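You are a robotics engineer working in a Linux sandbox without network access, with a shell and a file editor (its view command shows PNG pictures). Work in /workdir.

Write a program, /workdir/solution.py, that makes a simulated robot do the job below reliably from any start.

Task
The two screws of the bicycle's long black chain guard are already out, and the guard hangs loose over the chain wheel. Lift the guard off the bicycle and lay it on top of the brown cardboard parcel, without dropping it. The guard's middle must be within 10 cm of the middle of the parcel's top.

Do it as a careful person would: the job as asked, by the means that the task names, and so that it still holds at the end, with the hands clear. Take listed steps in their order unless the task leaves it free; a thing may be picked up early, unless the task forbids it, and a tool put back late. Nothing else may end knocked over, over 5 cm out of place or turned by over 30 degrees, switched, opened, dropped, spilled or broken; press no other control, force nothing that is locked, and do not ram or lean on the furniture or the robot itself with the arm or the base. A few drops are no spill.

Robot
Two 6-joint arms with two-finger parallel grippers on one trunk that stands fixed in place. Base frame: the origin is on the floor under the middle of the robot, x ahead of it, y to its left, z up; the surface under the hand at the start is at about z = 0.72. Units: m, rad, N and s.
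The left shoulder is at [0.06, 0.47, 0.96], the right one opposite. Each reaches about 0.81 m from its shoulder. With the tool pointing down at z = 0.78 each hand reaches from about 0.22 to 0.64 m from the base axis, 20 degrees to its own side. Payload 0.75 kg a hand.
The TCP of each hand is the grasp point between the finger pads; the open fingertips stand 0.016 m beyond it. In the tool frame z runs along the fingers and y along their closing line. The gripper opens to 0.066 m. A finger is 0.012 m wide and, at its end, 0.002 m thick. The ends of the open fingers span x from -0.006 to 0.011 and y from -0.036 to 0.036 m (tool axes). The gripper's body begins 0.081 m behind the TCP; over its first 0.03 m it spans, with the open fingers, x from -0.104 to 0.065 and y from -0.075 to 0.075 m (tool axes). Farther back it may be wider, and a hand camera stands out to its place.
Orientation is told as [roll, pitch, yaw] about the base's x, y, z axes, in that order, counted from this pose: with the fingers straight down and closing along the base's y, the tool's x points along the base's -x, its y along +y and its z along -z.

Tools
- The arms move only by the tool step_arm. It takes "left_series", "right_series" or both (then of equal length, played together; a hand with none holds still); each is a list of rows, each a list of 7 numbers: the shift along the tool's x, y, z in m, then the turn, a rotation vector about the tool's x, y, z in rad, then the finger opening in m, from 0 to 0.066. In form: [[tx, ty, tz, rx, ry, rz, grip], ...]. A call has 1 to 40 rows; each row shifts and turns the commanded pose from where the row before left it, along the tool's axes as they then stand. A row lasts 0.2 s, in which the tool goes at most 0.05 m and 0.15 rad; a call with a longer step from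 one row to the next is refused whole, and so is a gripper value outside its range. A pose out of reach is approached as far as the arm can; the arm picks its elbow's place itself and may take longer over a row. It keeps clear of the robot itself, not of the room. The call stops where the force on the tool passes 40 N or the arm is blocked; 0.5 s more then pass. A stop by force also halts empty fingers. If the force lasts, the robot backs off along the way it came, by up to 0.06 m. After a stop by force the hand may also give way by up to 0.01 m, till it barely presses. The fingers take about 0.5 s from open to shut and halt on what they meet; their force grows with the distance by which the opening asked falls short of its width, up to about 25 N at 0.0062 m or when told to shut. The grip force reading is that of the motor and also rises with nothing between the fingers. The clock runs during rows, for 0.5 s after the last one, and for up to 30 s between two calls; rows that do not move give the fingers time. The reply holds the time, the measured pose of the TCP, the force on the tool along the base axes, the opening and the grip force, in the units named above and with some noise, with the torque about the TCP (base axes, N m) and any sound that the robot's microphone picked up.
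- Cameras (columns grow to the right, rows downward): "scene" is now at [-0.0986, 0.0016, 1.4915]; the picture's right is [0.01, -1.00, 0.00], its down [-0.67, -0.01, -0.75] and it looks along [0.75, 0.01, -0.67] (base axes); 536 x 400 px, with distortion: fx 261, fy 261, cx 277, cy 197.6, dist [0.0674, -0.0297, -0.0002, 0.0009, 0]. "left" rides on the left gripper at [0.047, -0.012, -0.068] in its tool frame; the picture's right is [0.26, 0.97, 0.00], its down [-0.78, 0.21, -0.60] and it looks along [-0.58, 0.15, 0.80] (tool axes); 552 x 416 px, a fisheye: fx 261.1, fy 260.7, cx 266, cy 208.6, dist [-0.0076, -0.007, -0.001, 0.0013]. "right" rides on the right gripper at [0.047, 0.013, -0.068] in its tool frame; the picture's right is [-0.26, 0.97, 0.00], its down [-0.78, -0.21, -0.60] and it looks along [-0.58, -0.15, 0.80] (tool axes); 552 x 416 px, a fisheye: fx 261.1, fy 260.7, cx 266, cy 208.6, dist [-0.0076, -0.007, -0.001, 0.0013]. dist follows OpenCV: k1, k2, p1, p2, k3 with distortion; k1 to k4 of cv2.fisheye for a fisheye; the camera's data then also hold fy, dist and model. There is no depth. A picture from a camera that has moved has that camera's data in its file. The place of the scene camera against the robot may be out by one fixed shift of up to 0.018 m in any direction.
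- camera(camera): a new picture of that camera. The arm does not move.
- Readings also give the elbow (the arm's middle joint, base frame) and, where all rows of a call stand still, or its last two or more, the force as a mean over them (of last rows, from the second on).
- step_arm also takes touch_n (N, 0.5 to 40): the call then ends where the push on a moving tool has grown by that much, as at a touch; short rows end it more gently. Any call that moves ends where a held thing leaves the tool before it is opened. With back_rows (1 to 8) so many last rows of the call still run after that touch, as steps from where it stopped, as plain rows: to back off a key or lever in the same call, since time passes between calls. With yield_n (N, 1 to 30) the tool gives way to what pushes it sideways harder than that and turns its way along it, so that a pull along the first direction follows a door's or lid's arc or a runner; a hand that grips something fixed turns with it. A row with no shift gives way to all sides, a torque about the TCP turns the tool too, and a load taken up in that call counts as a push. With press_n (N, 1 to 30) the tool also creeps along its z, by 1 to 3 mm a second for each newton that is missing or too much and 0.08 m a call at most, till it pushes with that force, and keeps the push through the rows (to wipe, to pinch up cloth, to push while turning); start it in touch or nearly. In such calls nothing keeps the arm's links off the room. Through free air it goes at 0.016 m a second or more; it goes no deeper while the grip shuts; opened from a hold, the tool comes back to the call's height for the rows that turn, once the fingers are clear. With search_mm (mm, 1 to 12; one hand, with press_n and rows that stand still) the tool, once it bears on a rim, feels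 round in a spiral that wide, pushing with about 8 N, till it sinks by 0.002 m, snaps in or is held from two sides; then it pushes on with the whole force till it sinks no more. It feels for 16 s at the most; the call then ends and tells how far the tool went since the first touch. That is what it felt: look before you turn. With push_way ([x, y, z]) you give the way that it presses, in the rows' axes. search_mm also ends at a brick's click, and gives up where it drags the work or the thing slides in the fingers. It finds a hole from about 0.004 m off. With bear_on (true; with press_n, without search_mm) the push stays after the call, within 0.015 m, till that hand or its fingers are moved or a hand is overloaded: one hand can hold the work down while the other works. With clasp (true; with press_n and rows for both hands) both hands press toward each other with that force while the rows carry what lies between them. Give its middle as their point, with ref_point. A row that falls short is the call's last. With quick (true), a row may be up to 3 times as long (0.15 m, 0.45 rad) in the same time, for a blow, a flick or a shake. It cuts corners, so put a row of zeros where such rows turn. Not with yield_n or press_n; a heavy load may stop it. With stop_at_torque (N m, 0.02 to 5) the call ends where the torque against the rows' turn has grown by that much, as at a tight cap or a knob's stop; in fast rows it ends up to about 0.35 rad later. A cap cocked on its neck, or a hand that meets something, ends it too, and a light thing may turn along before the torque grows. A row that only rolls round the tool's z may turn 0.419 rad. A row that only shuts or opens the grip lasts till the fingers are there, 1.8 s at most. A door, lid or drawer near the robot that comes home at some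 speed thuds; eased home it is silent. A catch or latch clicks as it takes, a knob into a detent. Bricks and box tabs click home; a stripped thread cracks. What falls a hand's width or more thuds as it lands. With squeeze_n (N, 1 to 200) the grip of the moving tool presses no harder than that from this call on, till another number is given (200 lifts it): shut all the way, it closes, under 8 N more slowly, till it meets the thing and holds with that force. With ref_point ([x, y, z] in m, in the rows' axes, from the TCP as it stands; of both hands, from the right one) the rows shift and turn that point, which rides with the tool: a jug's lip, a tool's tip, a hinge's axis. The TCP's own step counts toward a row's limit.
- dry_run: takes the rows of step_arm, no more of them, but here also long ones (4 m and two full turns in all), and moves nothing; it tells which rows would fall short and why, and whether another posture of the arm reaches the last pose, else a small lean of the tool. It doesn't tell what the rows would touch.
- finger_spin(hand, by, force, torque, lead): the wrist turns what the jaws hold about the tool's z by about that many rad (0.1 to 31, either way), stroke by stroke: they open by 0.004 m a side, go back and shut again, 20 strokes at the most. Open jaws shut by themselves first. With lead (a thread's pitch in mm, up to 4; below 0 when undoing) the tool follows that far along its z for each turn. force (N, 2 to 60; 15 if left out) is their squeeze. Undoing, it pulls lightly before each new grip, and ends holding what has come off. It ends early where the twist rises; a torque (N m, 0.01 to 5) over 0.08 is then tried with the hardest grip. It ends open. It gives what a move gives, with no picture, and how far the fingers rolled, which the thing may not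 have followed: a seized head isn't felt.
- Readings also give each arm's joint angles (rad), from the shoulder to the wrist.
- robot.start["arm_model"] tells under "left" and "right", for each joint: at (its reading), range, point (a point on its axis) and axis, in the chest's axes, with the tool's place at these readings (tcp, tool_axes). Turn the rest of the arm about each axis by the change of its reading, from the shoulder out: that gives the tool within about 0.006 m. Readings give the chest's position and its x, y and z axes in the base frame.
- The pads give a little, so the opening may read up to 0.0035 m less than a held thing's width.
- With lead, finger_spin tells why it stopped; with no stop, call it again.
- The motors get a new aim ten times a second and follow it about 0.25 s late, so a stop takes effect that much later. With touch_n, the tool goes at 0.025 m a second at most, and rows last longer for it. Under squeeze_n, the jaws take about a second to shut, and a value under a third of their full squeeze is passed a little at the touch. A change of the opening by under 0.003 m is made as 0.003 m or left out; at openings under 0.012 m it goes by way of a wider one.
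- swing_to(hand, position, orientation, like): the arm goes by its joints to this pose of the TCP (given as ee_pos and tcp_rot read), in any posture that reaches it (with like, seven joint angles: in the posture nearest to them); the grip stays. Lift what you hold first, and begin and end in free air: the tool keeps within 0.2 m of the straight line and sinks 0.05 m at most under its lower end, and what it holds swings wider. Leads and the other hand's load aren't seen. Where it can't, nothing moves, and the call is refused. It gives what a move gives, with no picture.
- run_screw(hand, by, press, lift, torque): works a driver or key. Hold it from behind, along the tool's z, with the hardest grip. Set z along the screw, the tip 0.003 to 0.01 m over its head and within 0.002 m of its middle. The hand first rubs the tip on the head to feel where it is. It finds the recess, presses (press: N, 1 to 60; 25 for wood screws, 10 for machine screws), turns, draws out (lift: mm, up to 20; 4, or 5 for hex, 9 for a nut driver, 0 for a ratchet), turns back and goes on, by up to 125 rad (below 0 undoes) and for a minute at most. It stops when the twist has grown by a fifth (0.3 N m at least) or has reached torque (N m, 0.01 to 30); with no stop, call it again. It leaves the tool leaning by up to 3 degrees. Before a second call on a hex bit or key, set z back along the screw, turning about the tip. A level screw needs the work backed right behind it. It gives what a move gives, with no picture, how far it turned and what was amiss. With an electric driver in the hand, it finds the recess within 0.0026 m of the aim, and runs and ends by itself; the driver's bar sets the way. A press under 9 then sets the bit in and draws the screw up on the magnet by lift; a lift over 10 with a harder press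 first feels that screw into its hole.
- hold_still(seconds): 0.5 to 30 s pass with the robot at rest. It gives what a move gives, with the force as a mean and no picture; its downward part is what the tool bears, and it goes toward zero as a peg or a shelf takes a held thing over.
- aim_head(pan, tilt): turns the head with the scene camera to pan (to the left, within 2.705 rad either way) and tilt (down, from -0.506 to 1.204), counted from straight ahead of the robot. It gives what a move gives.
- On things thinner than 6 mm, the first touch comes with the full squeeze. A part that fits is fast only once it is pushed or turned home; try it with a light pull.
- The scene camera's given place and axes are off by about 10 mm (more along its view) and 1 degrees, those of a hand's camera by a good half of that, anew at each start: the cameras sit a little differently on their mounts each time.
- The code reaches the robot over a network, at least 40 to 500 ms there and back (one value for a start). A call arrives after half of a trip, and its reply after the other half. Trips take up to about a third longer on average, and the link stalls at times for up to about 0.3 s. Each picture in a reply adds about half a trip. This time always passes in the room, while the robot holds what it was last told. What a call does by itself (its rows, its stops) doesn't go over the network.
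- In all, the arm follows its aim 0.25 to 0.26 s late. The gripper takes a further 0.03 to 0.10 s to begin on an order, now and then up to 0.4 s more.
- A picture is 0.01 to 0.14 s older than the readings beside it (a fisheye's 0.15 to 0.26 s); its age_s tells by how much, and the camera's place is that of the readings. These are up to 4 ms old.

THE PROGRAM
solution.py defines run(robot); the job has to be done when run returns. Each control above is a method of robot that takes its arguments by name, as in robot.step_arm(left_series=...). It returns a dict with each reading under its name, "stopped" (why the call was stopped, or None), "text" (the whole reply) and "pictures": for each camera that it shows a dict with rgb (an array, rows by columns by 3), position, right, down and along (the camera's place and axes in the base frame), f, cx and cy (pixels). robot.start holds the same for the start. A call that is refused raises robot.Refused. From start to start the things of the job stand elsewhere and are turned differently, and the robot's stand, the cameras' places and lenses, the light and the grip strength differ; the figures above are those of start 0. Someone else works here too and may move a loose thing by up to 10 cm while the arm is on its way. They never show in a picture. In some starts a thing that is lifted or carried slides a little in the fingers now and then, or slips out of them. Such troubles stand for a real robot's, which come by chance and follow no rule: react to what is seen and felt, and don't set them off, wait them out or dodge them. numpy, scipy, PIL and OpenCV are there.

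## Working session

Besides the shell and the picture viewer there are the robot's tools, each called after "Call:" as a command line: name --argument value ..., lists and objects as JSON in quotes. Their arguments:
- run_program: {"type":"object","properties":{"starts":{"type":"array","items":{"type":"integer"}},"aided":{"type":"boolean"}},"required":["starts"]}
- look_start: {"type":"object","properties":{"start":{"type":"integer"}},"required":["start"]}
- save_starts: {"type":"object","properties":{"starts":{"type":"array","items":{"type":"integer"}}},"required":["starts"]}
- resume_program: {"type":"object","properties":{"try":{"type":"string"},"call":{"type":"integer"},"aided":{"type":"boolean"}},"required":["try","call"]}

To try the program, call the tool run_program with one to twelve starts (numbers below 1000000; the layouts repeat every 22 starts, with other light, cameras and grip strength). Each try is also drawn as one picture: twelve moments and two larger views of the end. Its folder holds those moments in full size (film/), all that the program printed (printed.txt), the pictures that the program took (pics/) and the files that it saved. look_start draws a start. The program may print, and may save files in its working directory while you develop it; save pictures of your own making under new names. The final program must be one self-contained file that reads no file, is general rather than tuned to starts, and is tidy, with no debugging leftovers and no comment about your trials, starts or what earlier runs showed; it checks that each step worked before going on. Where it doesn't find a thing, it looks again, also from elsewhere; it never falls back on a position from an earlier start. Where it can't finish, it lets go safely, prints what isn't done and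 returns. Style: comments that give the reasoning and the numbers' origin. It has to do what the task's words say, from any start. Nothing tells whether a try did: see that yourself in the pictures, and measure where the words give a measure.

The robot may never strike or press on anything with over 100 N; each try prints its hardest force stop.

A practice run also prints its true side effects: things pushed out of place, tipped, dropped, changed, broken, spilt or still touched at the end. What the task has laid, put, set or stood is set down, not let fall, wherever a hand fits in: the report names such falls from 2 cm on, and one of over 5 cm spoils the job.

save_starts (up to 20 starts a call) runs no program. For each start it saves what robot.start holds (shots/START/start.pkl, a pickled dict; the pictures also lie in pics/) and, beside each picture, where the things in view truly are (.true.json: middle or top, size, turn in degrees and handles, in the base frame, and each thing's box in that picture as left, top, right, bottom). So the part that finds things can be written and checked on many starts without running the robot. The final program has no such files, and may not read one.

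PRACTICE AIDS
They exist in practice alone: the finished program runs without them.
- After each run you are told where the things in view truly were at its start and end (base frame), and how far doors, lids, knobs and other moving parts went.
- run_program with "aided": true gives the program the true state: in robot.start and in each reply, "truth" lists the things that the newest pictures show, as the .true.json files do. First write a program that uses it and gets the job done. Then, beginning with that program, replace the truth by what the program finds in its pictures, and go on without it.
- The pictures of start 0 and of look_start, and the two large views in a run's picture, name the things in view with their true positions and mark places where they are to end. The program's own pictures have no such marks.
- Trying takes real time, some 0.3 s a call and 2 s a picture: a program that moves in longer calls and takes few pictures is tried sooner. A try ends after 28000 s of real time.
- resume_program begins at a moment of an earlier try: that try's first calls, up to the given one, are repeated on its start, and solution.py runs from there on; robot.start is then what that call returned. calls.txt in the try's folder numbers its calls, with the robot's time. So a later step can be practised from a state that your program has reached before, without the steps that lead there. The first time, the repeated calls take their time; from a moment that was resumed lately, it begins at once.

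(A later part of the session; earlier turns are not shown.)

```bash
cd /workdir; cat dev/p3_models.py dev/p3b_models.py dev/p4_arm.py
```

```text
# ---------------------------------------------------------------- shapes

class Fingers:
    """The fingertips' outline as the hand camera sees it, in the tool frame."""

    def __init__(self, opening):
        self.opening = opening

    def side(self, sign, points):
        return (np.asarray(points) + [0, self.opening / 2, 0]) * [1, sign, 1]

    def edges(self, eye):
        # Measured in hand-camera pictures: the back of a finger, its end, the edge of its pad.
        lines = (([[0.0085, 0.0022, 0.0174], [0.0162, 0.0177, -0.02]], X + Y),
                 ([[0.0085, 0, 0.0174], [-0.001, 0, 0.0174]], Z),
                 ([[-0.001, 0, 0.0174], [-0.0214, 0.0054, -0.04]], -X - Y))
        return np.concatenate([edge_strip(self.side(s, line), out * [1, s, 1], 0.001)
                               for s in (1, -1) for line, out in lines])

    def hulls(self):
        """Point sets whose hulls cover the fingers: a wedge and a root for each."""
        wedge = [[0.0085, 0, 0.0174], [-0.001, 0, 0.0174], [0.0085, 0.0022, 0.0174],
                 [0.018, 0.002, -0.026], [0.018, 0.021, -0.026], [-0.017, 0.004, -0.026]]
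        root = [[x, y, z] for x in (-0.028, 0.025) for y in (0.007, 0.029) for z in (-0.06, -0.1)]
        root = wedge[3:] + root + [[0.025, y, -0.035] for y in (0.007, 0.029)]
        return [self.side(s, part) for s in (1, -1) for part in (wedge, root)]

    def misfit(self, view, poses):
        return 0.0


class Guard:
    """The chain guard: a flat plate shaped like a hockey stick, with a flange along its top.

    Its frame lies in the middle of its 0.498 x 0.111 x 0.031 m box: x to the curved nose,
    y to the flange, z out of the lettered face. The outline was measured in close pictures.
    """

    FACE, RIM, TOP, ROUND = 0.0155, -0.0145, 0.0555, 0.005
    BACK = np.array([[-0.249, 0.044], [-0.248, 0.05], [-0.2424, 0.0555], [0.138, 0.0555]]
                    + [[0.138 + 0.111 * np.sin(a), -0.0555 + 0.111 * np.cos(a)]
                       for a in np.radians(np.arange(10, 91, 10))])
    BELLY = np.array([[0.249, -0.0555], [0.2166, -0.0555], [0.2056, -0.035], [0.19, -0.018],
                      [0.166, -0.0016], [0.145, 0.005], [0.124, 0.006], [0.108, -0.003],
                      [0.094, -0.0204], [0, -0.01], [-0.1, 0.0053], [-0.18, 0.023],
                      [-0.243, 0.0373], [-0.249, 0.044]])

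    def __init__(self):
        def left_of(points, ahead):
            return np.cross(Z, ahead)

        def at(line, z):
            return np.column_stack([line, np.full(len(line), z)])

        self.bend = edge_strip(at(self.BACK, self.FACE - self.ROUND), left_of, 0.002)
        self.bend[:, 0] -= self.ROUND * self.bend[:, 2]         # the axis of the rounded corner
        self.sheet = np.concatenate([
            edge_strip(at(self.BACK, self.RIM), -Z, 0.002),
            edge_strip(at(self.BELLY, self.FACE), left_of, 0.002)] + [
            edge_strip([[*end, self.RIM], [*end, self.FACE - self.ROUND]], -Y, 0.002)
            for end in self.BACK[[0, -1]]])
        self.plate = np.vstack([self.BACK, self.BELLY]).astype(np.float32)
        spine = self.bend[5::12]
        self.inside = np.vstack([spine[:, 0] - 0.004 * spine[:, 2] + self.ROUND * Z,
                                 spine[4:, 0] - 0.024 * spine[4:, 2] + self.ROUND * Z])
        self.body = np.vstack([self.sheet[::5, 0], self.bend[::5, 0], self.inside])

    def covered(self, points, eye):
        """Which points the guard's own plate or flange hides from the eye."""
        sight = unit(eye - points)
        run = (self.FACE - points[:, 2]) / sight[:, 2]
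        hidden = np.array([r > 0.004 and cv2.pointPolygonTest(self.plate, tuple(p), False) > 0
                           for r, p in zip(run, points[:, :2] + run[:, None] * sight[:, :2])])
        legs, gap = np.diff(self.BACK, axis=0), self.BACK[:-1] - points[:, None, :2]
        cross = sight[:, :1] * legs[:, 1] - sight[:, 1:2] * legs[:, 0] + 1e-12
        run = (gap[..., 0] * legs[:, 1] - gap[..., 1] * legs[:, 0]) / cross
        share = (gap[..., 0] * sight[:, 1:2] - gap[..., 1] * sight[:, :1]) / cross
        depth = points[:, 2:] + run * sight[:, 2:]
        return hidden | ((run > 0.004) & (share >= 0) & (share <= 1)
                         & (depth > self.RIM) & (depth < self.FACE - self.ROUND)).any(1)

    def edges(self, eye):
        """The edges in sight; the rounded corner counts where it is the silhouette."""
        centre, ahead, out = np.moveaxis(self.bend, 1, 0)
        sight = eye - centre
        graze = unit(np.cross(ahead, sight))
        graze *= np.sign((graze * (out + Z)).sum(1, keepdims=True))
        rim = ((sight * out).sum(1) > 0) != (sight[:, 2] > 0)
        corner = np.stack([centre + self.ROUND * graze, ahead, graze], 1)[rim]
        edges = np.concatenate([self.sheet, corner])
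        return edges[~self.covered(edges[:, 0], eye)]

    def misfit(self, view, poses):
        return view.bright(apply(poses, self.inside))



def arc(centre, axis, radius, first=0, last=360):
    """Corners of an upright ring; angles in degrees, counted upward from the forward side."""
    ahead = unit(np.cross(axis, Z))
    angles = np.radians(np.linspace(first, last, round((last - first) / 10) + 1))[:, None]
    return centre + radius * (np.cos(angles) * ahead + np.sin(angles) * np.cross(ahead, unit(axis)))


class Bicycle:
    """The bicycle on its stand as tubes (corners, radius), measured in rectified pictures.

    Its frame lies on the floor under the crank axle: x forward, y to the rider's left, z up.
    """

    REAR, CRANK, FRONT = np.array([[-0.5, 0, 1.112], [0, 0, 1.058], [0.618, -0.04, 1.063]])
    STEERED = [0.61, 0.75, 0.27]                # the front axle
    # Unscrewed, the guard drops onto the crank's boss: tail 25 degrees down, top leaning out.
    HANGING = pose(axes([0.094, -0.957, -0.276], [-0.409, -0.289, 0.866]), [-0.126, -0.057, 1.022])
    PLAIN = [(arc(REAR, Y, 0.327, 195, 345), 0.022),            # rear tyre
             (arc(REAR, Y, 0.338, 0, 180), 0.033),              # and with its mudguard
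             (arc(FRONT, STEERED, 0.327, 170, 390), 0.021),     # front tyre
             ([[-0.04, 0, 1.16], [-0.24, 0, 1.68]], 0.015),     # seat tube
             ([[0.09, 0, 1.145], [0.39, 0, 1.43]], 0.015),      # down tube
             ([[-0.48, -0.055, 1.14], [-0.22, -0.02, 1.55]], 0.009)]    # seat stay
    OTHER = [(arc(FRONT, STEERED, 0.34, 30, 170), 0.033),       # front mudguard
             ([[0.09, 0, 1.145], CRANK, [-0.04, 0, 1.16]], 0.018),
             ([[0.618, -0.04, 1.063], [0.52, -0.03, 1.17], [0.42, 0, 1.39]], 0.055),    # fork
             ([[0.42, 0, 1.39], [0.28, 0, 1.72]], 0.035),       # head tube
             ([[0.33, 0, 1.6], [-0.22, 0, 1.62]], 0.016),       # top tube
             ([[0.28, 0, 1.72], [0.17, -0.16, 1.7], [0, -0.07, 1.63]], 0.04),   # handlebar
             ([[-0.87, -0.06, 1.52], [-0.27, -0.06, 1.52]], 0.02),      # rack
             ([[-0.6, -0.07, 1.52], [-0.5, -0.07, 1.112]], 0.01),
             ([[-0.5, -0.085, 1.11], [-0.5, 0.085, 1.11]], 0.04),       # rear hub
             ([[-0.5, -0.075, 1.11], [-0.47, -0.17, 0.73], [-0.47, 0.17, 0.73]], 0.014),   # stand
             ([[0, -0.025, 1.058], [-0.15, -0.032, 1.078], [-0.5, -0.055, 1.112]], 0.011),
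             ([[0, -0.047, 1.154], [-0.5, -0.047, 1.15]], 0.006),       # chain
             ([[0, -0.047, 0.96], [-0.5, -0.047, 1.07]], 0.006),
             (arc(CRANK - 0.047 * Y, Y, 0.096), 0.006),                 # chain wheel
             (arc(CRANK - 0.047 * Y, Y, 0.05), 0.006),
             ([[0, -0.08, 1.058], CRANK], 0.018),
             (arc(REAR, Y, 0.23), 0.02), (arc(REAR, Y, 0.13), 0.03),    # spokes
             (arc(FRONT, STEERED, 0.23), 0.02), (arc(FRONT, STEERED, 0.13), 0.03)]

    def __init__(self):
        self.tubes = [(*along(corners, 0.004), radius) for corners, radius in self.PLAIN]
        self.spine = np.vstack([points[::8] for points, _, _ in self.tubes])

    def edges(self, eye):
        """Both silhouettes of the tubes that stand out plainly."""
        strips = []
        for points, ahead, radius in self.tubes:
            out = unit(np.cross(ahead, eye - points))
            strips += [np.stack([points + s * radius * out, ahead, s * out], 1) for s in (1, -1)]
        return np.concatenate(strips)

    def misfit(self, view, poses):
        return view.bright(apply(poses, self.spine))

    def balls(self, T):
        """Rows (x, y, z, radius) that cover the bicycle standing at T."""
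        parts = [(along(corners, 0.006)[0], radius) for corners, radius in self.PLAIN + self.OTHER]
        return np.vstack([np.column_stack([apply(T, p), np.full(len(p), r)]) for p, r in parts])


class Parcel:
    """The cardboard box, 0.30 x 0.22 x 0.15 m, about the middle of its top."""

    HALF, HEIGHT = np.array([0.15, 0.11]), 0.15

    def __init__(self):
        ring = np.array([[1, 1], [-1, 1], [-1, -1], [1, -1]]) * self.HALF
        self.top = np.column_stack([ring, np.zeros(4)])
        self.corners = np.vstack([self.top, self.top - self.HEIGHT * Z])

    def edges(self, eye):
        """The top's four edges, and the foot and outer uprights of the sides in sight."""
        ends = list(zip(self.top, np.roll(self.top, -1, 0)))
        normals = [unit(a + b) for a, b in ends]
        seen = [(eye - a) @ n > 0 for (a, _), n in zip(ends, normals)]
        down, strips = -self.HEIGHT * Z, []
        for i, ((a, b), normal) in enumerate(zip(ends, normals)):
            strips.append(edge_strip([a, b], Z if seen[i] else normal, 0.003))
            if seen[i]:
                strips.append(edge_strip([a + down, b + down], -Z, 0.003))
                strips += [edge_strip([c, c + down], unit(c - d), 0.003) for c, d, hidden in
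                           ((a, b, not seen[i - 1]), (b, a, not seen[(i + 1) % 4])) if hidden]
        return np.concatenate(strips)

    def misfit(self, view, poses):
        """Cardboard has to lie just inside the top's edges, and none well outside the box."""
        inner = along(np.vstack([self.top, self.top[:1]]) * 0.88, 0.04)[0]
        cells = view.cell(view.project(apply(poses, inner)))
        return 0.5 * ((1 - view.cardboard[cells]) * view.usable[cells]).mean(-1)


GUARD, BICYCLE, PARCEL = Guard(), Bicycle(), Parcel()


# ---------------------------------------------------------------- arms

def about(axis, angles):
    return turn(np.multiply.outer(angles, axis))


class Arm:
    """Kinematics and bulk of one arm. Lengths and limits are those of robot.start["arm_model"]."""

    UPPER, FORE, HAND = np.array([0.0596, 0, 0.3]), 0.3, 0.2
    # The wrist bends one way only: at a straight wrist the robot cannot follow tool rows.
    LOW = np.array([-2.6, -1.7, 0.2, -2.95, 0.2, -2.95])
    HIGH = np.array([2.6, 1.18, 3.0, 2.95, 2.12, 2.95])
    # Rail, motor, wrist and the two cameras: (x, y, z, radius) in the tool frame.
    BODY = np.array([[0, y, -0.09, 0.023] for y in (-0.056, -0.028, 0, 0.028, 0.056)]
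                    + [[0, 0, -0.12, 0.04], [0, 0, -0.16, 0.04], [0, 0, -0.2, 0.045],
                       [-0.05, 0, -0.105, 0.028], [-0.085, 0, -0.12, 0.034], [0.05, 0, -0.077, 0.022]])
    FINGER = np.array([[0.004, 0.002, 0.012, 0.005], [0.002, 0.006, -0.001, 0.008],
                       [0, 0.01, -0.016, 0.012], [0, 0.015, -0.036, 0.017], [0, 0.017, -0.06, 0.02]])

    def __init__(self, side):
        self.sign = -1 if side == "left" else 1
        self.shoulder = np.array([0.06, -0.47 * self.sign, 0.96])

    def links(self, q):
        """Tool pose and elbow at one set of joint angles, or at a stack."""
        q = np.moveaxis(np.asarray(q), -1, 0)
        R = about(self.sign * Z, q[0]) @ about(Y, q[1])
        elbow = self.shoulder + R @ self.UPPER
        R = R @ about(Y, q[2])
        wrist = elbow + self.FORE * R[..., 2]
        T = np.zeros(R.shape[:-2] + (4, 4))
        T[..., :3, :3] = R @ about(self.sign * Z, q[3]) @ about(Y, q[4]) @ about(self.sign * Z, q[5])
        T[..., :3, 3], T[..., 3, 3] = wrist + self.HAND * T[..., :3, 2], 1
        return T, elbow

    def solve(self, T):
        """Joint angles for one tool pose or a stack; NaN where it is out of reach."""
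        upper, lean = np.linalg.norm(self.UPPER), np.arctan2(self.UPPER[0], self.UPPER[2])
        x, y, z = np.moveaxis(T[..., :3, 3] - self.HAND * T[..., :3, 2] - self.shoulder, -1, 0)
        fold = (x * x + y * y + z * z - upper ** 2 - self.FORE ** 2) / (2 * upper * self.FORE)
        bend, waist = np.arccos(np.clip(fold, -1, 1)), np.arctan2(y, x)
        rise = (np.arctan2(np.hypot(x, y), z)
                - np.arctan2(self.FORE * np.sin(bend), upper + self.FORE * np.cos(bend)))
        W = np.swapaxes(about(Z, waist) @ about(Y, rise + bend), -1, -2) @ T[..., :3, :3]
        q = np.stack([self.sign * waist, rise - lean, bend + lean,
                      self.sign * np.arctan2(W[..., 1, 2], W[..., 0, 2]),
                      np.arccos(np.clip(W[..., 2, 2], -1, 1)),
                      self.sign * np.arctan2(W[..., 2, 1], -W[..., 2, 0])], -1)
        # An elbow bent by 0.3 rad keeps 7 mm of reach in hand for corrections.
        fine = (bend > 0.3) & (q > self.LOW).all(-1) & (q < self.HIGH).all(-1)
        return np.where(fine[..., None], q, np.nan)

    def gripper(self, opening):
        """Balls (x, y, z, radius) that cover the hand, in the tool frame."""
        finger = self.FINGER + [0, opening / 2, 0, 0]
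        return np.vstack([finger, finger * [1, -1, 1, 1], self.BODY])

    def balls(self, q, load):
        """Centres and radii of the balls of `load` (tool frame) and of the two long links."""
        T, elbow = self.links(q)
        wrist = T[..., :3, 3] - self.HAND * T[..., :3, 2]
        share = np.linspace(0, 1, 8)[1:, None]
        fore = wrist[..., None, :] + share * (elbow - wrist)[..., None, :]
        upper = elbow[..., None, :] + share[:5] * (self.shoulder - elbow)[..., None, :]
        return (np.concatenate([apply(T, load[:, :3]), fore, upper], -2),
                np.r_[load[:, 3], np.full(12, 0.042)])


def box_gap(points, T, half):
    """Signed distance of points from a box about the pose T."""
    out = np.abs((points - T[:3, 3]) @ T[:3, :3]) - half
    return np.linalg.norm(np.maximum(out, 0), axis=-1) + np.minimum(out.max(-1), 0)


class Room:
    """What an arm has to keep clear of: balls, boxes and the counter."""

    # The robot's own shoulder plate, and its neck with the head.
    TRUNK = [(pose(position=[-0.02, 0, 0.8]), np.array([0.19, 0.58, 0.11])),
             (pose(position=[-0.14, 0, 1.25]), np.array([0.08, 0.08, 0.33]))]

    def __init__(self, balls, boxes=()):
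        self.radii, self.tree = balls[:, 3], cKDTree(balls[:, :3])
        self.boxes = self.TRUNK + list(boxes)

    def gap(self, points):
        far, index = self.tree.query(points, distance_upper_bound=0.2)
        gap = np.minimum(far - np.append(self.radii, 0)[index], points[..., 2] - TABLE)
        return np.minimum.reduce([gap] + [box_gap(points, *box) for box in self.boxes])

    def clearance(self, arm, q, load):
        """The least gap of the arm and its load to the room, per set of joint angles."""
        centres, radii = arm.balls(q, load)
        gap = (self.gap(centres) - radii).min(-1)
        # What the hand holds must also keep off the arm's own links.
        held, links = centres[..., :-12, None, :], centres[..., None, -10:, :]
        own = np.linalg.norm(held - links, axis=-1).min(-1) - radii[:-12] - 0.02
        return np.minimum(gap, own.min(-1))


def between(a, b, step=0.03):
    """Joint angles from a to b, both included, at most `step` rad apart."""
    return np.linspace(a, b, int(np.abs(b - a).max() / step) + 2)


def find_way(arm, room, load, start, goal, margin=0.035):
    """Corners of a joint path that keeps `margin` from the room, or None (RRT-connect).

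    The margin covers the cameras' and the arm's errors, some 15 mm each. Near an end that is
    itself closer than that, the path only has to draw away from things as it leaves the end.
    """
    ends = np.array([start, goal])
    tools, tight = arm.links(ends)[0][:, :3, 3], room.clearance(arm, ends, load)

    def free(q):
        away = np.linalg.norm(arm.links(q)[0][:, None, :3, 3] - tools, axis=-1)
        needed = np.minimum(margin, (tight - 0.003 + 0.2 * away).min(1))
        return room.clearance(arm, q, load) >= needed

    def grow(tree, aim):
        near = min(tree, key=lambda path: np.abs(path[-1] - aim) @ [3, 3, 2, 1, 1, 0.7])
        line = between(near[-1], aim)
        reached = np.append(free(line), False).argmin()
        if reached < 2:
            return None
        tree.append(near + [line[reached - 1 if reached == len(line) else reached // 2]])
        return tree[-1]

    if free(between(start, goal)).all():
        return [start, goal]
    chance, trees, found = np.random.default_rng(0), ([[start]], [[goal]]), []
    for attempt in range(600):
        side = attempt % 2
        aim = start + chance.random() * (goal - start) + chance.normal(size=6) * chance.uniform(0.1, 0.9)
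        one = grow(trees[side], np.clip(aim, arm.LOW, arm.HIGH))
        other = one and grow(trees[1 - side], one[-1])
        if other and np.allclose(one[-1], other[-1]):
            path = (one + other[-2::-1])[::1 - 2 * side]
            found.append(np.vstack([between(a, b, 0.2)[:-1] for a, b in zip(path, path[1:])] + [goal]))
            if len(found) == 4:
                break
    if not found:
        return None
    rest = min(found, key=lambda path: np.abs(np.diff(path, axis=0)).sum())
    way = [start]
    while len(rest) > 1:                        # cut every corner that can be cut
        last = next(i for i in range(len(rest) - 1, 0, -1) if i == 1 or free(between(rest[0], rest[i])).all())
        way.append(rest[last])
        rest = rest[last:]
    return way
```

```bash
cd /workdir; cat dev/p5_find.py dev/p6_hand.py
```

```text
# ---------------------------------------------------------------- finding things

def standing(xs, ys, yaws, T=np.eye(4)):
    """All poses that T takes when it is turned about the vertical and shifted over a grid."""
    x, y, yaw = (grid.ravel() for grid in np.meshgrid(xs, ys, yaws))
    poses = np.tile(np.eye(4), (len(x), 1, 1))
    poses[:, :3, :3], poses[:, 0, 3], poses[:, 1, 3] = about(Z, yaw), x, y
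    return poses @ T


def upright(T, height):
    """T set level at this height."""
    return pose(turn(np.arctan2(T[1, 0], T[0, 0]) * Z), [*T[:2, 3], height])


def leaders(poses, merits, count, apart):
    """The best poses, leaving out those within `apart` (m) of a better one."""
    marks, merits, best = apply(poses, np.array([[-0.2, 0, 0], [0.2, 0, 0]])), merits.copy(), []
    for _ in range(count):
        i = merits.argmax()
        best.append(poses[i])
        merits[np.linalg.norm(marks - marks[i], axis=-1).max(1) < apart] = -np.inf
    return best


def sampled(view, chart, poses, points):
    """Mean of a chart over a model's points, for each of many poses."""
    return np.concatenate([chart[view.cell(view.project(apply(part, points)))].mean(1)
                           for part in np.array_split(poses, len(poses) // 4000 + 1)])


def dark_streaks(view, width):
    """1 where the picture is much darker than its surroundings within `width` px."""
    disc = cv2.getStructuringElement(cv2.MORPH_ELLIPSE, (width, width))
    around = cv2.morphologyEx(view.grey, cv2.MORPH_CLOSE, disc)
    return np.clip(3 * (1 - view.grey / (around + 0.05)) - 0.9, 0, 1) * (view.grey < 0.45)


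def find_bicycle(view):
    """The bicycle's pose, from its dark tubes and tyres; None if nothing fits."""
    streaks = dark_streaks(view, 27)
    chart = np.where(view.usable, cv2.GaussianBlur(streaks, (0, 0), 5), 0.15)
    poses = standing(np.arange(0.3, 1.1, 0.04), np.arange(-0.9, 0.9, 0.03), np.radians(np.arange(-170, -9, 4)))
    fits = [align(view, BICYCLE, T, [0.03, 0.03, 0.012, 0.015, 0.015, 0.05], Bicycle.CRANK, swarm=1200)
            for T in leaders(poses, sampled(view, chart, poses, BICYCLE.spine), 3, 0.08)]
    T, support = max(fits, key=lambda fit: fit[1])
    if support < 0.35:
        return None
    # It stands level; a tilt in the fit is the camera's, so only the crank's place is kept.
    crank = apply(T, Bicycle.CRANK)
    return shifted(upright(pose(T[:3, :3], crank), 0), 0)


def find_parcel(view):
    """The pose of the parcel's top: the box that covers most cardboard and least counter."""
    count, _, boxes, middles = cv2.connectedComponentsWithStats((view.cardboard > 0.5).astype(np.uint8))
    worth = (view.cardboard - (1 - view.cardboard) * np.clip((view.grey - 0.4) * 5, 0, 1)) * view.usable
    worth = np.ascontiguousarray(worth[::2, ::2], np.float32)

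    def cover(corners):
        mask = np.zeros(worth.shape, np.uint8)
        cv2.fillConvexPoly(mask, cv2.convexHull(np.int32(np.clip(corners, -999, 999) * 4)), 1, shift=3)
        return cv2.mean(worth, mask)[0] * cv2.countNonZero(mask)

    best, most = None, 0
    for blob in 1 + np.argsort(-boxes[1:, 4])[:2]:
        ray = view.rays(middles[blob])[0]
        if ray[2] > -0.2:
            continue
        x, y, _ = view.eye + ray * (TABLE + 0.7 * Parcel.HEIGHT - view.eye[2]) / ray[2]
        near = np.arange(-0.1, 0.101, 0.02)
        poses = standing(x + near, y + near, np.radians(np.arange(0, 180, 12)),
                         pose(position=(TABLE + Parcel.HEIGHT) * Z))
        merits = [cover(corners) for corners in view.project(apply(poses, PARCEL.corners))]
        if max(merits) > most:
            best, most = poses[np.argmax(merits)], max(merits)
    if best is None:
        return None
    T, support = align(view, PARCEL, best, [0.015, 0.015, 0.005, 0.015, 0.015, 0.1], swarm=1000)
    return upright(T, TABLE + Parcel.HEIGHT) if support > 0.45 else None


# ---------------------------------------------------------------- moving a hand

class Setback(Exception):
    """A step did not work out; the job looks again and goes on from what it then sees."""


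class Hand:
    """One arm with its gripper and camera, moved by joint paths that are sent as tool rows."""

    # Friction lets each joint's command swing this far (rad) before the joint turns back;
    # measured in free air. At the shoulder that is 2 cm at the tool, so it is fed forward.
    PLAY = np.array([0.004, 0.036, 0.011, 0.003, 0.006, 0.003])
    FAST, STEADY, SLOW = 0.035, 0.02, 0.005     # m per row: empty, carrying, near things
    OPEN = 0.066

    def __init__(self, robot, side):
        self.robot, self.side, self.arm = robot, side, Arm(side)
        self.read(robot.start)
        self.aim, self.opening, self.aim_known = self.tool, self.width, True
        self.bias, self.slack = np.zeros(6), np.zeros(6)
        # The camera sits up to 12 mm off its stated place; the fingers in view show where.
        view = View(robot.start["pictures"][side])
        self.stated = view.place = inverse(self.tool) @ view.place
        fingers, support = align(view, Fingers(self.width), np.eye(4),
                                 [0.005, 0.004, 0.005, 0.006, 0.006, 0.006], view.eye, swarm=800)
        self.mount = inverse(fingers) @ self.stated if support > 0.5 else self.stated

    def read(self, reply):
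        turned = Rotation.from_euler("xyz", reply[self.side + "_tcp_rot"]).as_matrix()
        self.tool = pose(turned @ DOWN, reply[self.side + "_ee_pos"])
        self.q = np.delete(np.array(reply[self.side + "_joint angles"], float), 2)   # 2 is a dummy
        self.width = reply[self.side + "_grip_width"]
        self.reply = reply

    def send(self, aims, **options):
        """Commands these tool poses, a row each. Returns why the robot stopped, or None."""
        rows, at = [], self.aim
        for aim in aims:
            step = inverse(at) @ aim
            spin, shift = turn_of(step[:3, :3]), step[:3, 3]
            parts = int(max(np.linalg.norm(shift) / 0.049, np.linalg.norm(spin) / 0.149)) + 1
            rows += [[*map(float, shift @ turn(spin * i / parts) / parts), *map(float, spin / parts),
                      float(self.opening)] for i in range(parts)]
            at = aim
        for first in range(0, len(rows), 40):
            self.read(self.robot.step_arm(**{self.side + "_series": rows[first:first + 40]}, **options))
            if self.reply["stopped"]:
                self.aim, self.aim_known = self.tool, False
                self.bias, self.slack = np.zeros(6), np.zeros(6)
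                return self.reply["stopped"]
        self.aim = at
        return None

    def follow(self, corners, pace, **options):
        """Runs a joint path from here, easing in and out. Returns why it stopped, or None."""
        before, corners = self.q, [self.q, *corners]
        path = np.vstack([between(a, b, 0.01) for a, b in zip(corners, corners[1:])])
        tools = self.arm.links(path)[0]
        spins = Rotation.from_matrix(np.swapaxes(tools[:-1, :3, :3], 1, 2) @ tools[1:, :3, :3]).magnitude()
        # A turn counts as the sweep of the guard's ends, 0.25 m from the fingers.
        run = np.r_[0, np.cumsum(np.maximum(np.linalg.norm(np.diff(tools[:, :3, 3], axis=0), axis=1),
                                            0.25 * spins) + 1e-9)]
        ticks = np.arange(int(run[-1] / pace) + 2 + 2 * (run[-1] > 0.04))
        speed = np.minimum(np.minimum(ticks + 1, ticks[::-1] + 1) / 3, 1)
        marks = np.cumsum(speed) * run[-1] / speed.sum()
        aims, last = [], before
        for q in np.column_stack([np.interp(marks, run, joint) for joint in path.T]):
            sense = np.clip((q - last) / 0.002, -1, 1)
            self.slack = np.clip(self.slack + sense * self.PLAY, -self.PLAY / 2, self.PLAY / 2)
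            aims.append(self.arm.links(q + self.bias + self.slack)[0])
            last = q
        stopped = self.send(aims, **options)
        if not stopped:
            # What is left is sag under the load; the cap keeps a blocked hand to some 25 N.
            self.bias = np.clip(self.bias + 0.8 * (last - self.q), -0.045, 0.045)
        return stopped

    def slide(self, goal, pace, **options):
        """Moves the tool straight to a pose. Returns why it stopped, or None."""
        step = inverse(self.tool) @ goal
        shares = np.linspace(0, 1, int(np.linalg.norm(step[:3, 3]) / 0.02) + 2)[1:, None]
        way = self.arm.solve(nudged(self.tool, shares * np.r_[step[:3, 3], turn_of(step[:3, :3])], np.zeros(3)))
        if np.isnan(way).any() or np.abs(np.diff([self.q, *way], axis=0)).max() > 1.0:
            return "out of reach"
        return self.follow(way, pace, **options)

    def settle(self, goal, within=0.002):
        """Like slide, and repeated until the readings agree."""
        for _ in range(4):
            stopped = self.slide(goal, self.SLOW)
            if stopped or np.linalg.norm(self.tool[:3, 3] - goal[:3, 3]) < within:
                return stopped
        return None

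    def grip(self, opening, squeeze=200):
        self.opening = opening
        return self.send([self.aim] * 4, squeeze_n=squeeze)

    def look(self):
        """A hand-camera picture, placed by the calibrated mount, with the fingers masked."""
        self.read(self.robot.hold_still(seconds=0.5))       # the picture is up to 0.26 s old
        view = View(self.robot.camera(camera=self.side)["pictures"][self.side])
        view.place = self.tool @ self.mount
        for part in Fingers(self.width).hulls():
            view.hide(apply(self.tool, part), 5)
        return view
```

```bash
cd /workdir; cat dev/xh.py dev/e12.py dev/vl.py dev/data.py dev/bk.py dev/tf.py dev/dbg.py
```

```text
import pickle
LOG=[]
def graspA(x,th,ph,depth=.02,off=0,flip=1):
    th,ph=np.radians([th,ph]);R=axes([np.sin(ph)*np.cos(th),-np.cos(ph)*np.cos(th),-np.sin(th)],[0,np.sin(th),-np.cos(th)])
    rim=np.array([x,.0555,-.0145])
    return pose(R@np.diag([flip,flip,1]),rim+R@[-.003*flip,-off,depth-.017])
def back(T,d): return shifted(T,-d*T[:3,2])
def fitlook(H,G,d,x=.04):
    v=H.look();N,s=align(v,GUARD,G,d,pivot=np.array([x,.04,0]));I=inverse(H.tool)@N
    LOG.append((H.side,v.lens,v.place,v.usable,N));pickle.dump(LOG,open('log.pkl','wb'))
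    print('  fit',round(s,2),'rim',np.round(1000*apply(I,[x,.0555,-.0145])),'th',round(np.degrees(np.arcsin(-I[2,2]))),'ph',round(np.degrees(np.arctan2(I[2,0],-I[2,1]))),'w',H.width,'F',H.reply[H.side+'_contact_force'],'bias',np.round(1000*H.bias).astype(int).tolist())
    return N
def tr(robot):
    t={t['name']:t for t in robot.camera(camera='scene')['truth']};g=t.get('chain guard',{});print('   truth',g.get('centre'),g.get('yaw'),g.get('tilt'),g.get('foot_top_z'),t.get('right pedal',{}).get('centre'))
def truebike(robot):
    t=[t for t in robot.start['truth'] if t['name']=='chain guard'][0]
    B=pose(turn([0,0,np.radians(t['yaw']+2)]));return shifted(B,np.array(t['centre'])-apply(B,Bicycle.HANGING[:3,3]))
def peek(H,room,target,frm,dist=.17):
    rng=np.random.default_rng(0);n=3000
    d=unit(unit(frm)+rng.normal(size=(n,3))*.12);best=None
    sight=unit(H.mount[:3,:3]@[0,-.3,1])
    Ts=np.array([pose(axes(-di,rng.normal(size=3))@axes(sight,Y).T) for di in d])
    Ts[:,:3,3]=target+dist*d-Ts[:,:3,:3]@H.mount[:3,3]
    q=H.arm.solve(Ts);ok=~np.isnan(q).any(1)
    if not ok.any(): print('no view');return
    c=room.clearance(H.arm,q[ok],H.arm.gripper(0));k=np.argmax(np.minimum(c,.03)*20+d[ok]@unit(frm)*3-.03*np.abs(q[ok]-H.q).sum(1))
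    w=find_way(H.arm,room,H.arm.gripper(0),H.q,q[ok][k]);print('peek',round(c[k],3),round(d[ok][k]@unit(frm),2),w and len(w))
    if w and c[k]>.012: print(H.follow(w,Hand.FAST))
def snap(H):
    v=H.look();LOG.append((H.side,v.lens,v.place,v.usable,None));pickle.dump(LOG,open('log.pkl','wb'))
def trueparcel(robot):
    t=[t for t in robot.start['truth'] if t['name']=='parcel'][0]
    return pose(turn([0,0,np.radians(t['yaw'])]),np.array(t['centre'])+[0,0,.075])
import os,re
def run(robot):
    k=int(re.findall(r'start(\d+)',os.getcwd())[-1])//22 if 'start' in os.getcwd() else 0
    V=[dict(d=(0,-.3,.95),n=200,lead=(0,0,0)),dict(d=(0,-.3,.95),n=10,lead=(0,0,0)),dict(d=(0,-.3,.95),n=200,lead=(0,-4,-4)),dict(d=(0,-.3,.95),n=10,lead=(0,-4,-4)),
       dict(d=(0,-.3,.95),n=200,lead=(-14,0,0)),dict(d=(.3,-.35,.9),n=15,lead=(0,-4,-4))][k%6]
    print(os.getcwd()[-14:],V)
    H=Hand(robot,'left');B=truebike(robot);G=B@Bicycle.HANGING
    A=graspA(.04,24,12,.016,.021);H.opening=.056
    def fit(G,d): return align(H.look(),GUARD,G,d,pivot=np.array([.04,.04,0]))[0]
    H.follow([H.arm.solve(back(G@A,.13))],Hand.FAST);G=fit(G,[.012]*3+[.04]*3)
    H.settle(back(G@A,.04));G=fit(G,[.006]*3+[.02]*3)
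    H.settle(G@A);H.grip(0,V['n']);T0=H.tool
    d=B[:3,:3]@V['d'];out=-B[:3,1]
    for i,(sh,f) in enumerate([(d*.01,.6),(d*.02,1),(d*.03,1),(d*.045,1),(d*.05+out*.02,1),(d*.05+out*.06,1)]):
        T=pose(turn(B[:3,:3]@np.radians(V['lead'])*f)@T0[:3,:3],T0[:3,3]+sh)
        s=H.slide(T,Hand.SLOW);g=[t for t in robot.camera(camera='scene')['truth'] if t['name']=='chain guard'][0]
        print('STOP' if s else '',np.round(1000*(H.tool[:3,3]-T[:3,3])).astype(int),np.round(H.reply['left_contact_force']).astype(int),H.width,g['centre'],g['yaw'],g['tilt'],g['foot_top_z'])
from data import *
import sys
L=pickle.load(open(f'../runs/{sys.argv[1]}/log.pkl','rb'));ims=[]
idx=[int(a) for a in sys.argv[2:]] or range(min(12,len(L)))
for i in idx:
    h,lens,place,us,N=L[i][:5];v=View(lens);v.place=place;m=L[i][5] if len(L[i])>5 else 'guard';m={'guard':GUARD,'parcel':PARCEL,'bike':BICYCLE}[m]
    ims.append(draw(v,[(apply(N,m.edges(apply(inverse(N),v.eye))[::2,0]),(0,255,0))] if N is not None else [],mask=False,text=f'{i} {h}'))
save(mont(ims,3,(480,362)))
from dbg import *
globals().update(load('p1_geom.py','p2_view.py','p3_models.py','p3b_models.py','p4_arm.py','p5_find.py','p6_hand.py'))
from fing import mount
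MOUNT={h:mount(h) for h in HANDS}
def gpose(tilt=106,yaw=-92,exz=.418,c=(.605,.323,1.022)):
    ex=np.r_[np.sqrt(1-exz**2)*np.array([np.cos(np.radians(yaw)),np.sin(np.radians(yaw))]),exz]
    h=unit(np.cross(ex,[0,0,1]));u=np.cross(h,ex);s=np.cos(np.radians(tilt))/u[2];ez=h*np.sqrt(1-s*s)+u*s
    return pose(np.c_[ex,np.cross(ez,ex),ez],c)
def calib(start,h):
    v=View(pickle.load(open(f'../shots/{start}/start.pkl','rb'))['pictures'][h]);v.place=MOUNT[h]
    T,s=align(v,Fingers(.066),np.eye(4),[.005,.004,.005,.006,.006,.006],v.eye,swarm=800);return inverse(T)@MOUNT[h]
def handview(p,h,M,w=.066):
    v=View(p);tool=v.place@inverse(MOUNT[h]);v.place=tool@M;v.tool=tool
    for P in Fingers(w).hulls(): v.hide(apply(tool,P),5)
    return v
def pics(run): return [(c,p) for r in pickle.load(open(f'../runs/{run}/log.pkl','rb')) for c,p in r['pictures'].items()]
from data import *
import json,sys
def truth(s):
    T={t['name']:t for c in ('left','right','scene') for t in json.load(open(f'../shots/{s}/pics/000_{c}.true.json'))['things']}
    return T
def bikepose(s):
    t=truth(s)
    if s%22==8: y=np.array([.7071,-.7071,0]);x=np.cross(y,Z);return pose(np.c_[x,y,Z],np.array([.493,-.494,0])+.013*y)
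    for n,o,sg in (('rear wheel',(-.5,0),1),('rear sprocket',(-.5,0),1),('pedal crank',(0,0),1),('right pedal',(-.135,0),1)):
        if n in t:
            y=unit(t[n]['axis']);x=np.cross(y,Z);return pose(np.c_[x,y,Z],np.array(t[n]['pivot'])*[1,1,0]-o[0]*x)
    print(s,t.keys())
def ring(c,axis,r,a0=0,a1=360,n=24):
    axis=unit(axis);u=unit(np.cross(axis,Z));v=np.cross(u,axis);a=np.radians(np.linspace(a0,a1,n+1))[:,None]
    return np.array(c)+r*(np.cos(a)*u+np.sin(a)*v)
def scene(s): return View(pickle.load(open(f'../shots/{s}/start.pkl','rb'))['pictures']['scene'])
if __name__=='__main__':
    ims=[]
    for s in (19,8,7,5):
        v=scene(s);B=bikepose(s);im=draw(v,[],s=1.6,mask=False)
        for x in np.arange(-.9,1.01,.1):
            P=v.project(apply(B,np.c_[np.full(20,x),np.zeros(20),np.linspace(.8,1.7,20)]))*1.6
            cv2.polylines(im,[np.int32(P)],False,(0,200,0) if abs(round(x*10))%5 else (0,0,255),1,cv2.LINE_AA)
        for z in np.arange(.8,1.71,.1):
            P=v.project(apply(B,np.c_[np.linspace(-.9,1,20),np.zeros(20),np.full(20,z)]))*1.6
            cv2.polylines(im,[np.int32(P)],False,(0,200,0) if abs(round(z*10))%5 else (0,0,255),1,cv2.LINE_AA)
        ims.append(im)
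    save(mont(ims,2))
from bk import *
import time
def sview(s):
    st=pickle.load(open(f'../shots/{s}/start.pkl','rb'));v=View(st['pictures']['scene'])
    for h in HANDS:
        a=Arm(h);c,r=a.balls(np.delete(st[h+'_joint angles'],2),a.gripper(.066));v.hide_balls(c,r+.015)
    v.hide(np.array([[x,y,.9] for x in (.02,.17) for y in np.linspace(-.58,.58,9)]),3)
    return v
if __name__=='__main__':
  ims=[]
  for s in map(int,sys.argv[1:]):
    v=sview(s);t0=time.time();B=find_bicycle(v);t1=time.time();P=find_parcel(v);t2=time.time()
    Bt=bikepose(s);t=truth(s)['parcel']
    if B is None or P is None: print(s,'none',B is None,P is None);continue
    D=inverse(Bt)@B;G,sg=align(v,GUARD,B@Bicycle.HANGING,[.012,.012,.012,.04,.03,.03],swarm=1000)
    print(s,'bike',np.round(D[:2,3]*1000),np.round(np.degrees(turn_of(D[:3,:3])[2]),1),'parcel',np.round(1000*(P[:2,3]-t['centre'][:2])),round((np.degrees(np.arctan2(P[1,0],P[0,0]))-t['yaw']+90)%180-90),'guard',round(sg,2),np.round(1000*(G[:3,3]-truth(s)['chain guard']['centre'])),'t',round(t1-t0,1),round(t2-t1,1))
    ims.append(draw(v,[(BICYCLE.balls(B)[::2,:3],(0,255,0)),(apply(P,PARCEL.edges(apply(inverse(P),v.eye))[::2,0]),(255,0,0)),(apply(G,GUARD.edges(apply(inverse(G),v.eye))[::3,0]),(0,0,255))],text=str(s)))
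  save(mont(ims[:9],3))
import pickle,cv2,numpy as np
def load(*parts):
    ns={}
    for p in parts: exec(compile(open('/workdir/dev/'+p).read(),p,'exec'),ns)
    return ns
def gam(im,g=.55): return (255*(im/255.)**g).astype(np.uint8)
def mont(ims,n=3,size=None):
    size=size or ims[0].shape[1::-1];ims=[cv2.resize(i,size,interpolation=cv2.INTER_AREA) for i in ims]
    while len(ims)%n: ims.append(np.zeros_like(ims[0]))
    return np.vstack([np.hstack(ims[k:k+n]) for k in range(0,len(ims),n)])
def draw(view,sets,s=1,text='',crop=None,mask=True):
    im=gam(np.asarray(view.lens['rgb'])[...,::-1]).copy()
    if mask: im[view.usable==0]=im[view.usable==0]//2+np.uint8([60,0,0])
    im=cv2.resize(im,None,fx=s,fy=s,interpolation=cv2.INTER_CUBIC)
    for P,c in sets:
        for u in (view.project(P)+.5)*s-.5:
            if abs(u).max()<5000: cv2.circle(im,(int(u[0]*8),int(u[1]*8)),5,c,-1,cv2.LINE_AA,3)
    if crop is not None:
        c,w,h=crop;im=cv2.getRectSubPix(im,(int(w*s),int(h*s)),tuple(map(float,np.array(c)*s)))
    cv2.putText(im,text,(4,16),0,.5,(0,0,0),3);cv2.putText(im,text,(4,16),0,.5,(0,255,255),1)
    return im
def save(im,name='a'): cv2.imwrite(f'/workdir/pics/{name}.jpg',im,[1,88])
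```

View /workdir/start0/pics/000_scene.png

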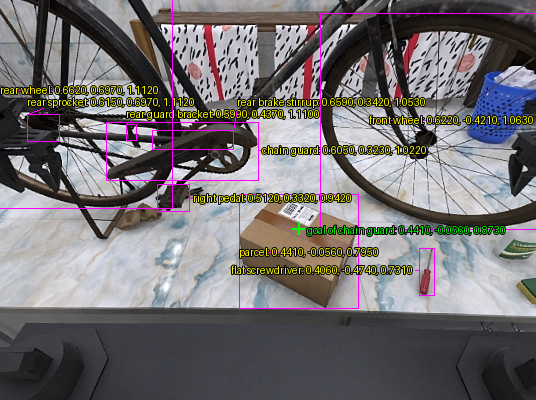

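```bash
cd /workdir/dev; python3 tf.py 0 1 5 7 8 3 17 19 4; cat ../shots/8/pics/000_scene.true.json | head -c 3000; ls ../runs/016*
```

```text
0 bike [ -4. -18.] 0.1 parcel [-1. -2.] 0 guard 0.74 [-2. -0.  8.] t 3.2 0.4
1 bike [8. 6.] -0.3 parcel [ 2. -7.] -1 guard 0.74 [16. -6. 12.] t 2.5 0.5
5 bike [-29.   4.] 2.5 parcel [17. 19.] 0 guard 0.78 [22. 23.  3.] t 2.5 0.3
7 bike [-8. -7.] 0.8 parcel [15. -8.] 1 guard 0.8 [-0. -1. 10.] t 2.4 0.4
8 bike [ -5. -15.] -0.6 parcel [6. 1.] 0 guard 0.22 [109.  45. 145.] t 2.4 0.3
3 bike [-11.  18.] 0.0 parcel [35.  4.] 1 guard 0.79 [32.  6. 15.] t 2.5 0.3
17 bike [-0.  5.] -0.8 parcel [15. -7.] 0 guard 0.73 [16. -5.  1.] t 2.6 0.3
19 bike [-17.  -2.] -0.5 parcel [ 8. 11.] 0 guard 0.76 [ 8. 11.  2.] t 2.4 0.3
4 bike [-13.  -2.] 0.1 parcel [ 7. 10.] 0 guard 0.7 [ 6.  9. -2.] t 2.3 0.3
{"time_s": 0.0, "things": [{"name": "chain guard", "centre": [0.452, -0.411, 0.905], "size": [0.498, 0.111, 0.031], "yaw": -146.0, "tilt": 175, "foot_top_z": [0.87, 0.941], "box": [198, 204, 326, 228]}, {"name": "parcel", "centre": [0.578, -0.226, 0.795], "size": [0.3, 0.22, 0.15], "yaw": -111.0, "tilt": 0, "foot_top_z": [0.72, 0.87], "box": [160, 194, 249, 270]}, {"name": "front guard bracket", "centre": [0.395, -0.534, 1.087], "moves": "turns", "axis": [-0.71, -0.71, 0.0], "pivot": [0.39, -0.524, 1.086], "now": -0.0, "shut_open": [0.0, 0.0]}, {"name": "long brake rod", "centre": [0.357, -0.616, 1.269], "moves": "slides", "axis": [-0.51, -0.51, 0.69], "now": -0.0, "shut_open": [-0.001, 0.005], "box": [297, 54, 397, 135]}, {"name": "pedal crank", "centre": [0.493, -0.494, 1.058], "handles": [[0.387, -0.407, 0.88]], "moves": "turns", "axis": [0.71, -0.71, 0.0], "pivot": [0.502, -0.503, 1.058], "now": -54.6, "shut_open": [0.0, 360.0], "box": [242, 103,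 294, 210]}, {"name": "right pedal", "centre": [0.387, -0.407, 0.88], "moves": "turns", "axis": [0.71, -0.71, 0.0], "pivot": [0.493, -0.513, 0.881], "now": 56.1, "shut_open": [0.0, 360.0], "box": [258, 221, 277, 235]}, {"name": "rear brake stirrup", "centre": [0.603, -0.399, 1.053], "moves": "slides", "axis": [-0.71, -0.71, 0.0], "now": -0.0, "shut_open": [0.0, 0.004], "box": [217, 153, 284, 168]}, {"name": "left pedal", "centre": [0.617, -0.599, 1.236], "moves": "turns", "axis": [0.71, -0.71, 0.0], "pivot": [0.512, -0.493, 1.236], "now": 0.4, "shut_open": [0.0, 360.0], "box": [265, 89, 282, 114]}, {"name": "upper bell crank", "centre": [0.259, -0.715, 1.423], "moves": "turns", "axis": [-0.71, 0.71, 0.0], "pivot": [0.264, -0.71, 1.423], "now": -0.0, "shut_open": [-3.0, 15.0], "box": [389, 38, 402, 58]}, {"name": "rear guard bracket", "centre": [0.628, -0.289, 1.11], "moves": "turns", "axis": [-0.71, -0.71, 0.0], "pivot": [0.621, -0.294, 1.127], "now": -0.0, "shut_open": [0.0, 0.0], "box": [200, 147, 206, 159]}, {"name": "front brake stirrup", "centre": [0.171, -0.8, 1.406], "moves": "slides", "axis": [0.29, 0.29, 0.91], "now": -0.0, "shut_open": [0.0, 0.004], "box": [434, -23, 456, 98]}, {"name": "bicycle", "centre": [0.663, -0.343, 1.34], "size": [1.305, 0.21, 0.767], "yaw": -135.0, "tilt": 0, "foot_top_z": [0.956, 1.723], "box": [-18, -23, 439, 191]}]}../runs/016_start0:
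calls.txt
film
film.png
pics
printed.txt
solution.py

../runs/016_start110:
calls.txt
film
film.png
pics
printed.txt
solution.py

../runs/016_start22:
calls.txt
film
film.png
pics
printed.txt
solution.py

../runs/016_start44:
calls.txt
film
film.png
pics
printed.txt
solution.py

../runs/016_start66:
calls.txt
film
film.png
pics
printed.txt
solution.py

../runs/016_start88:
calls.txt
film
film.png
pics
printed.txt
solution.py
```

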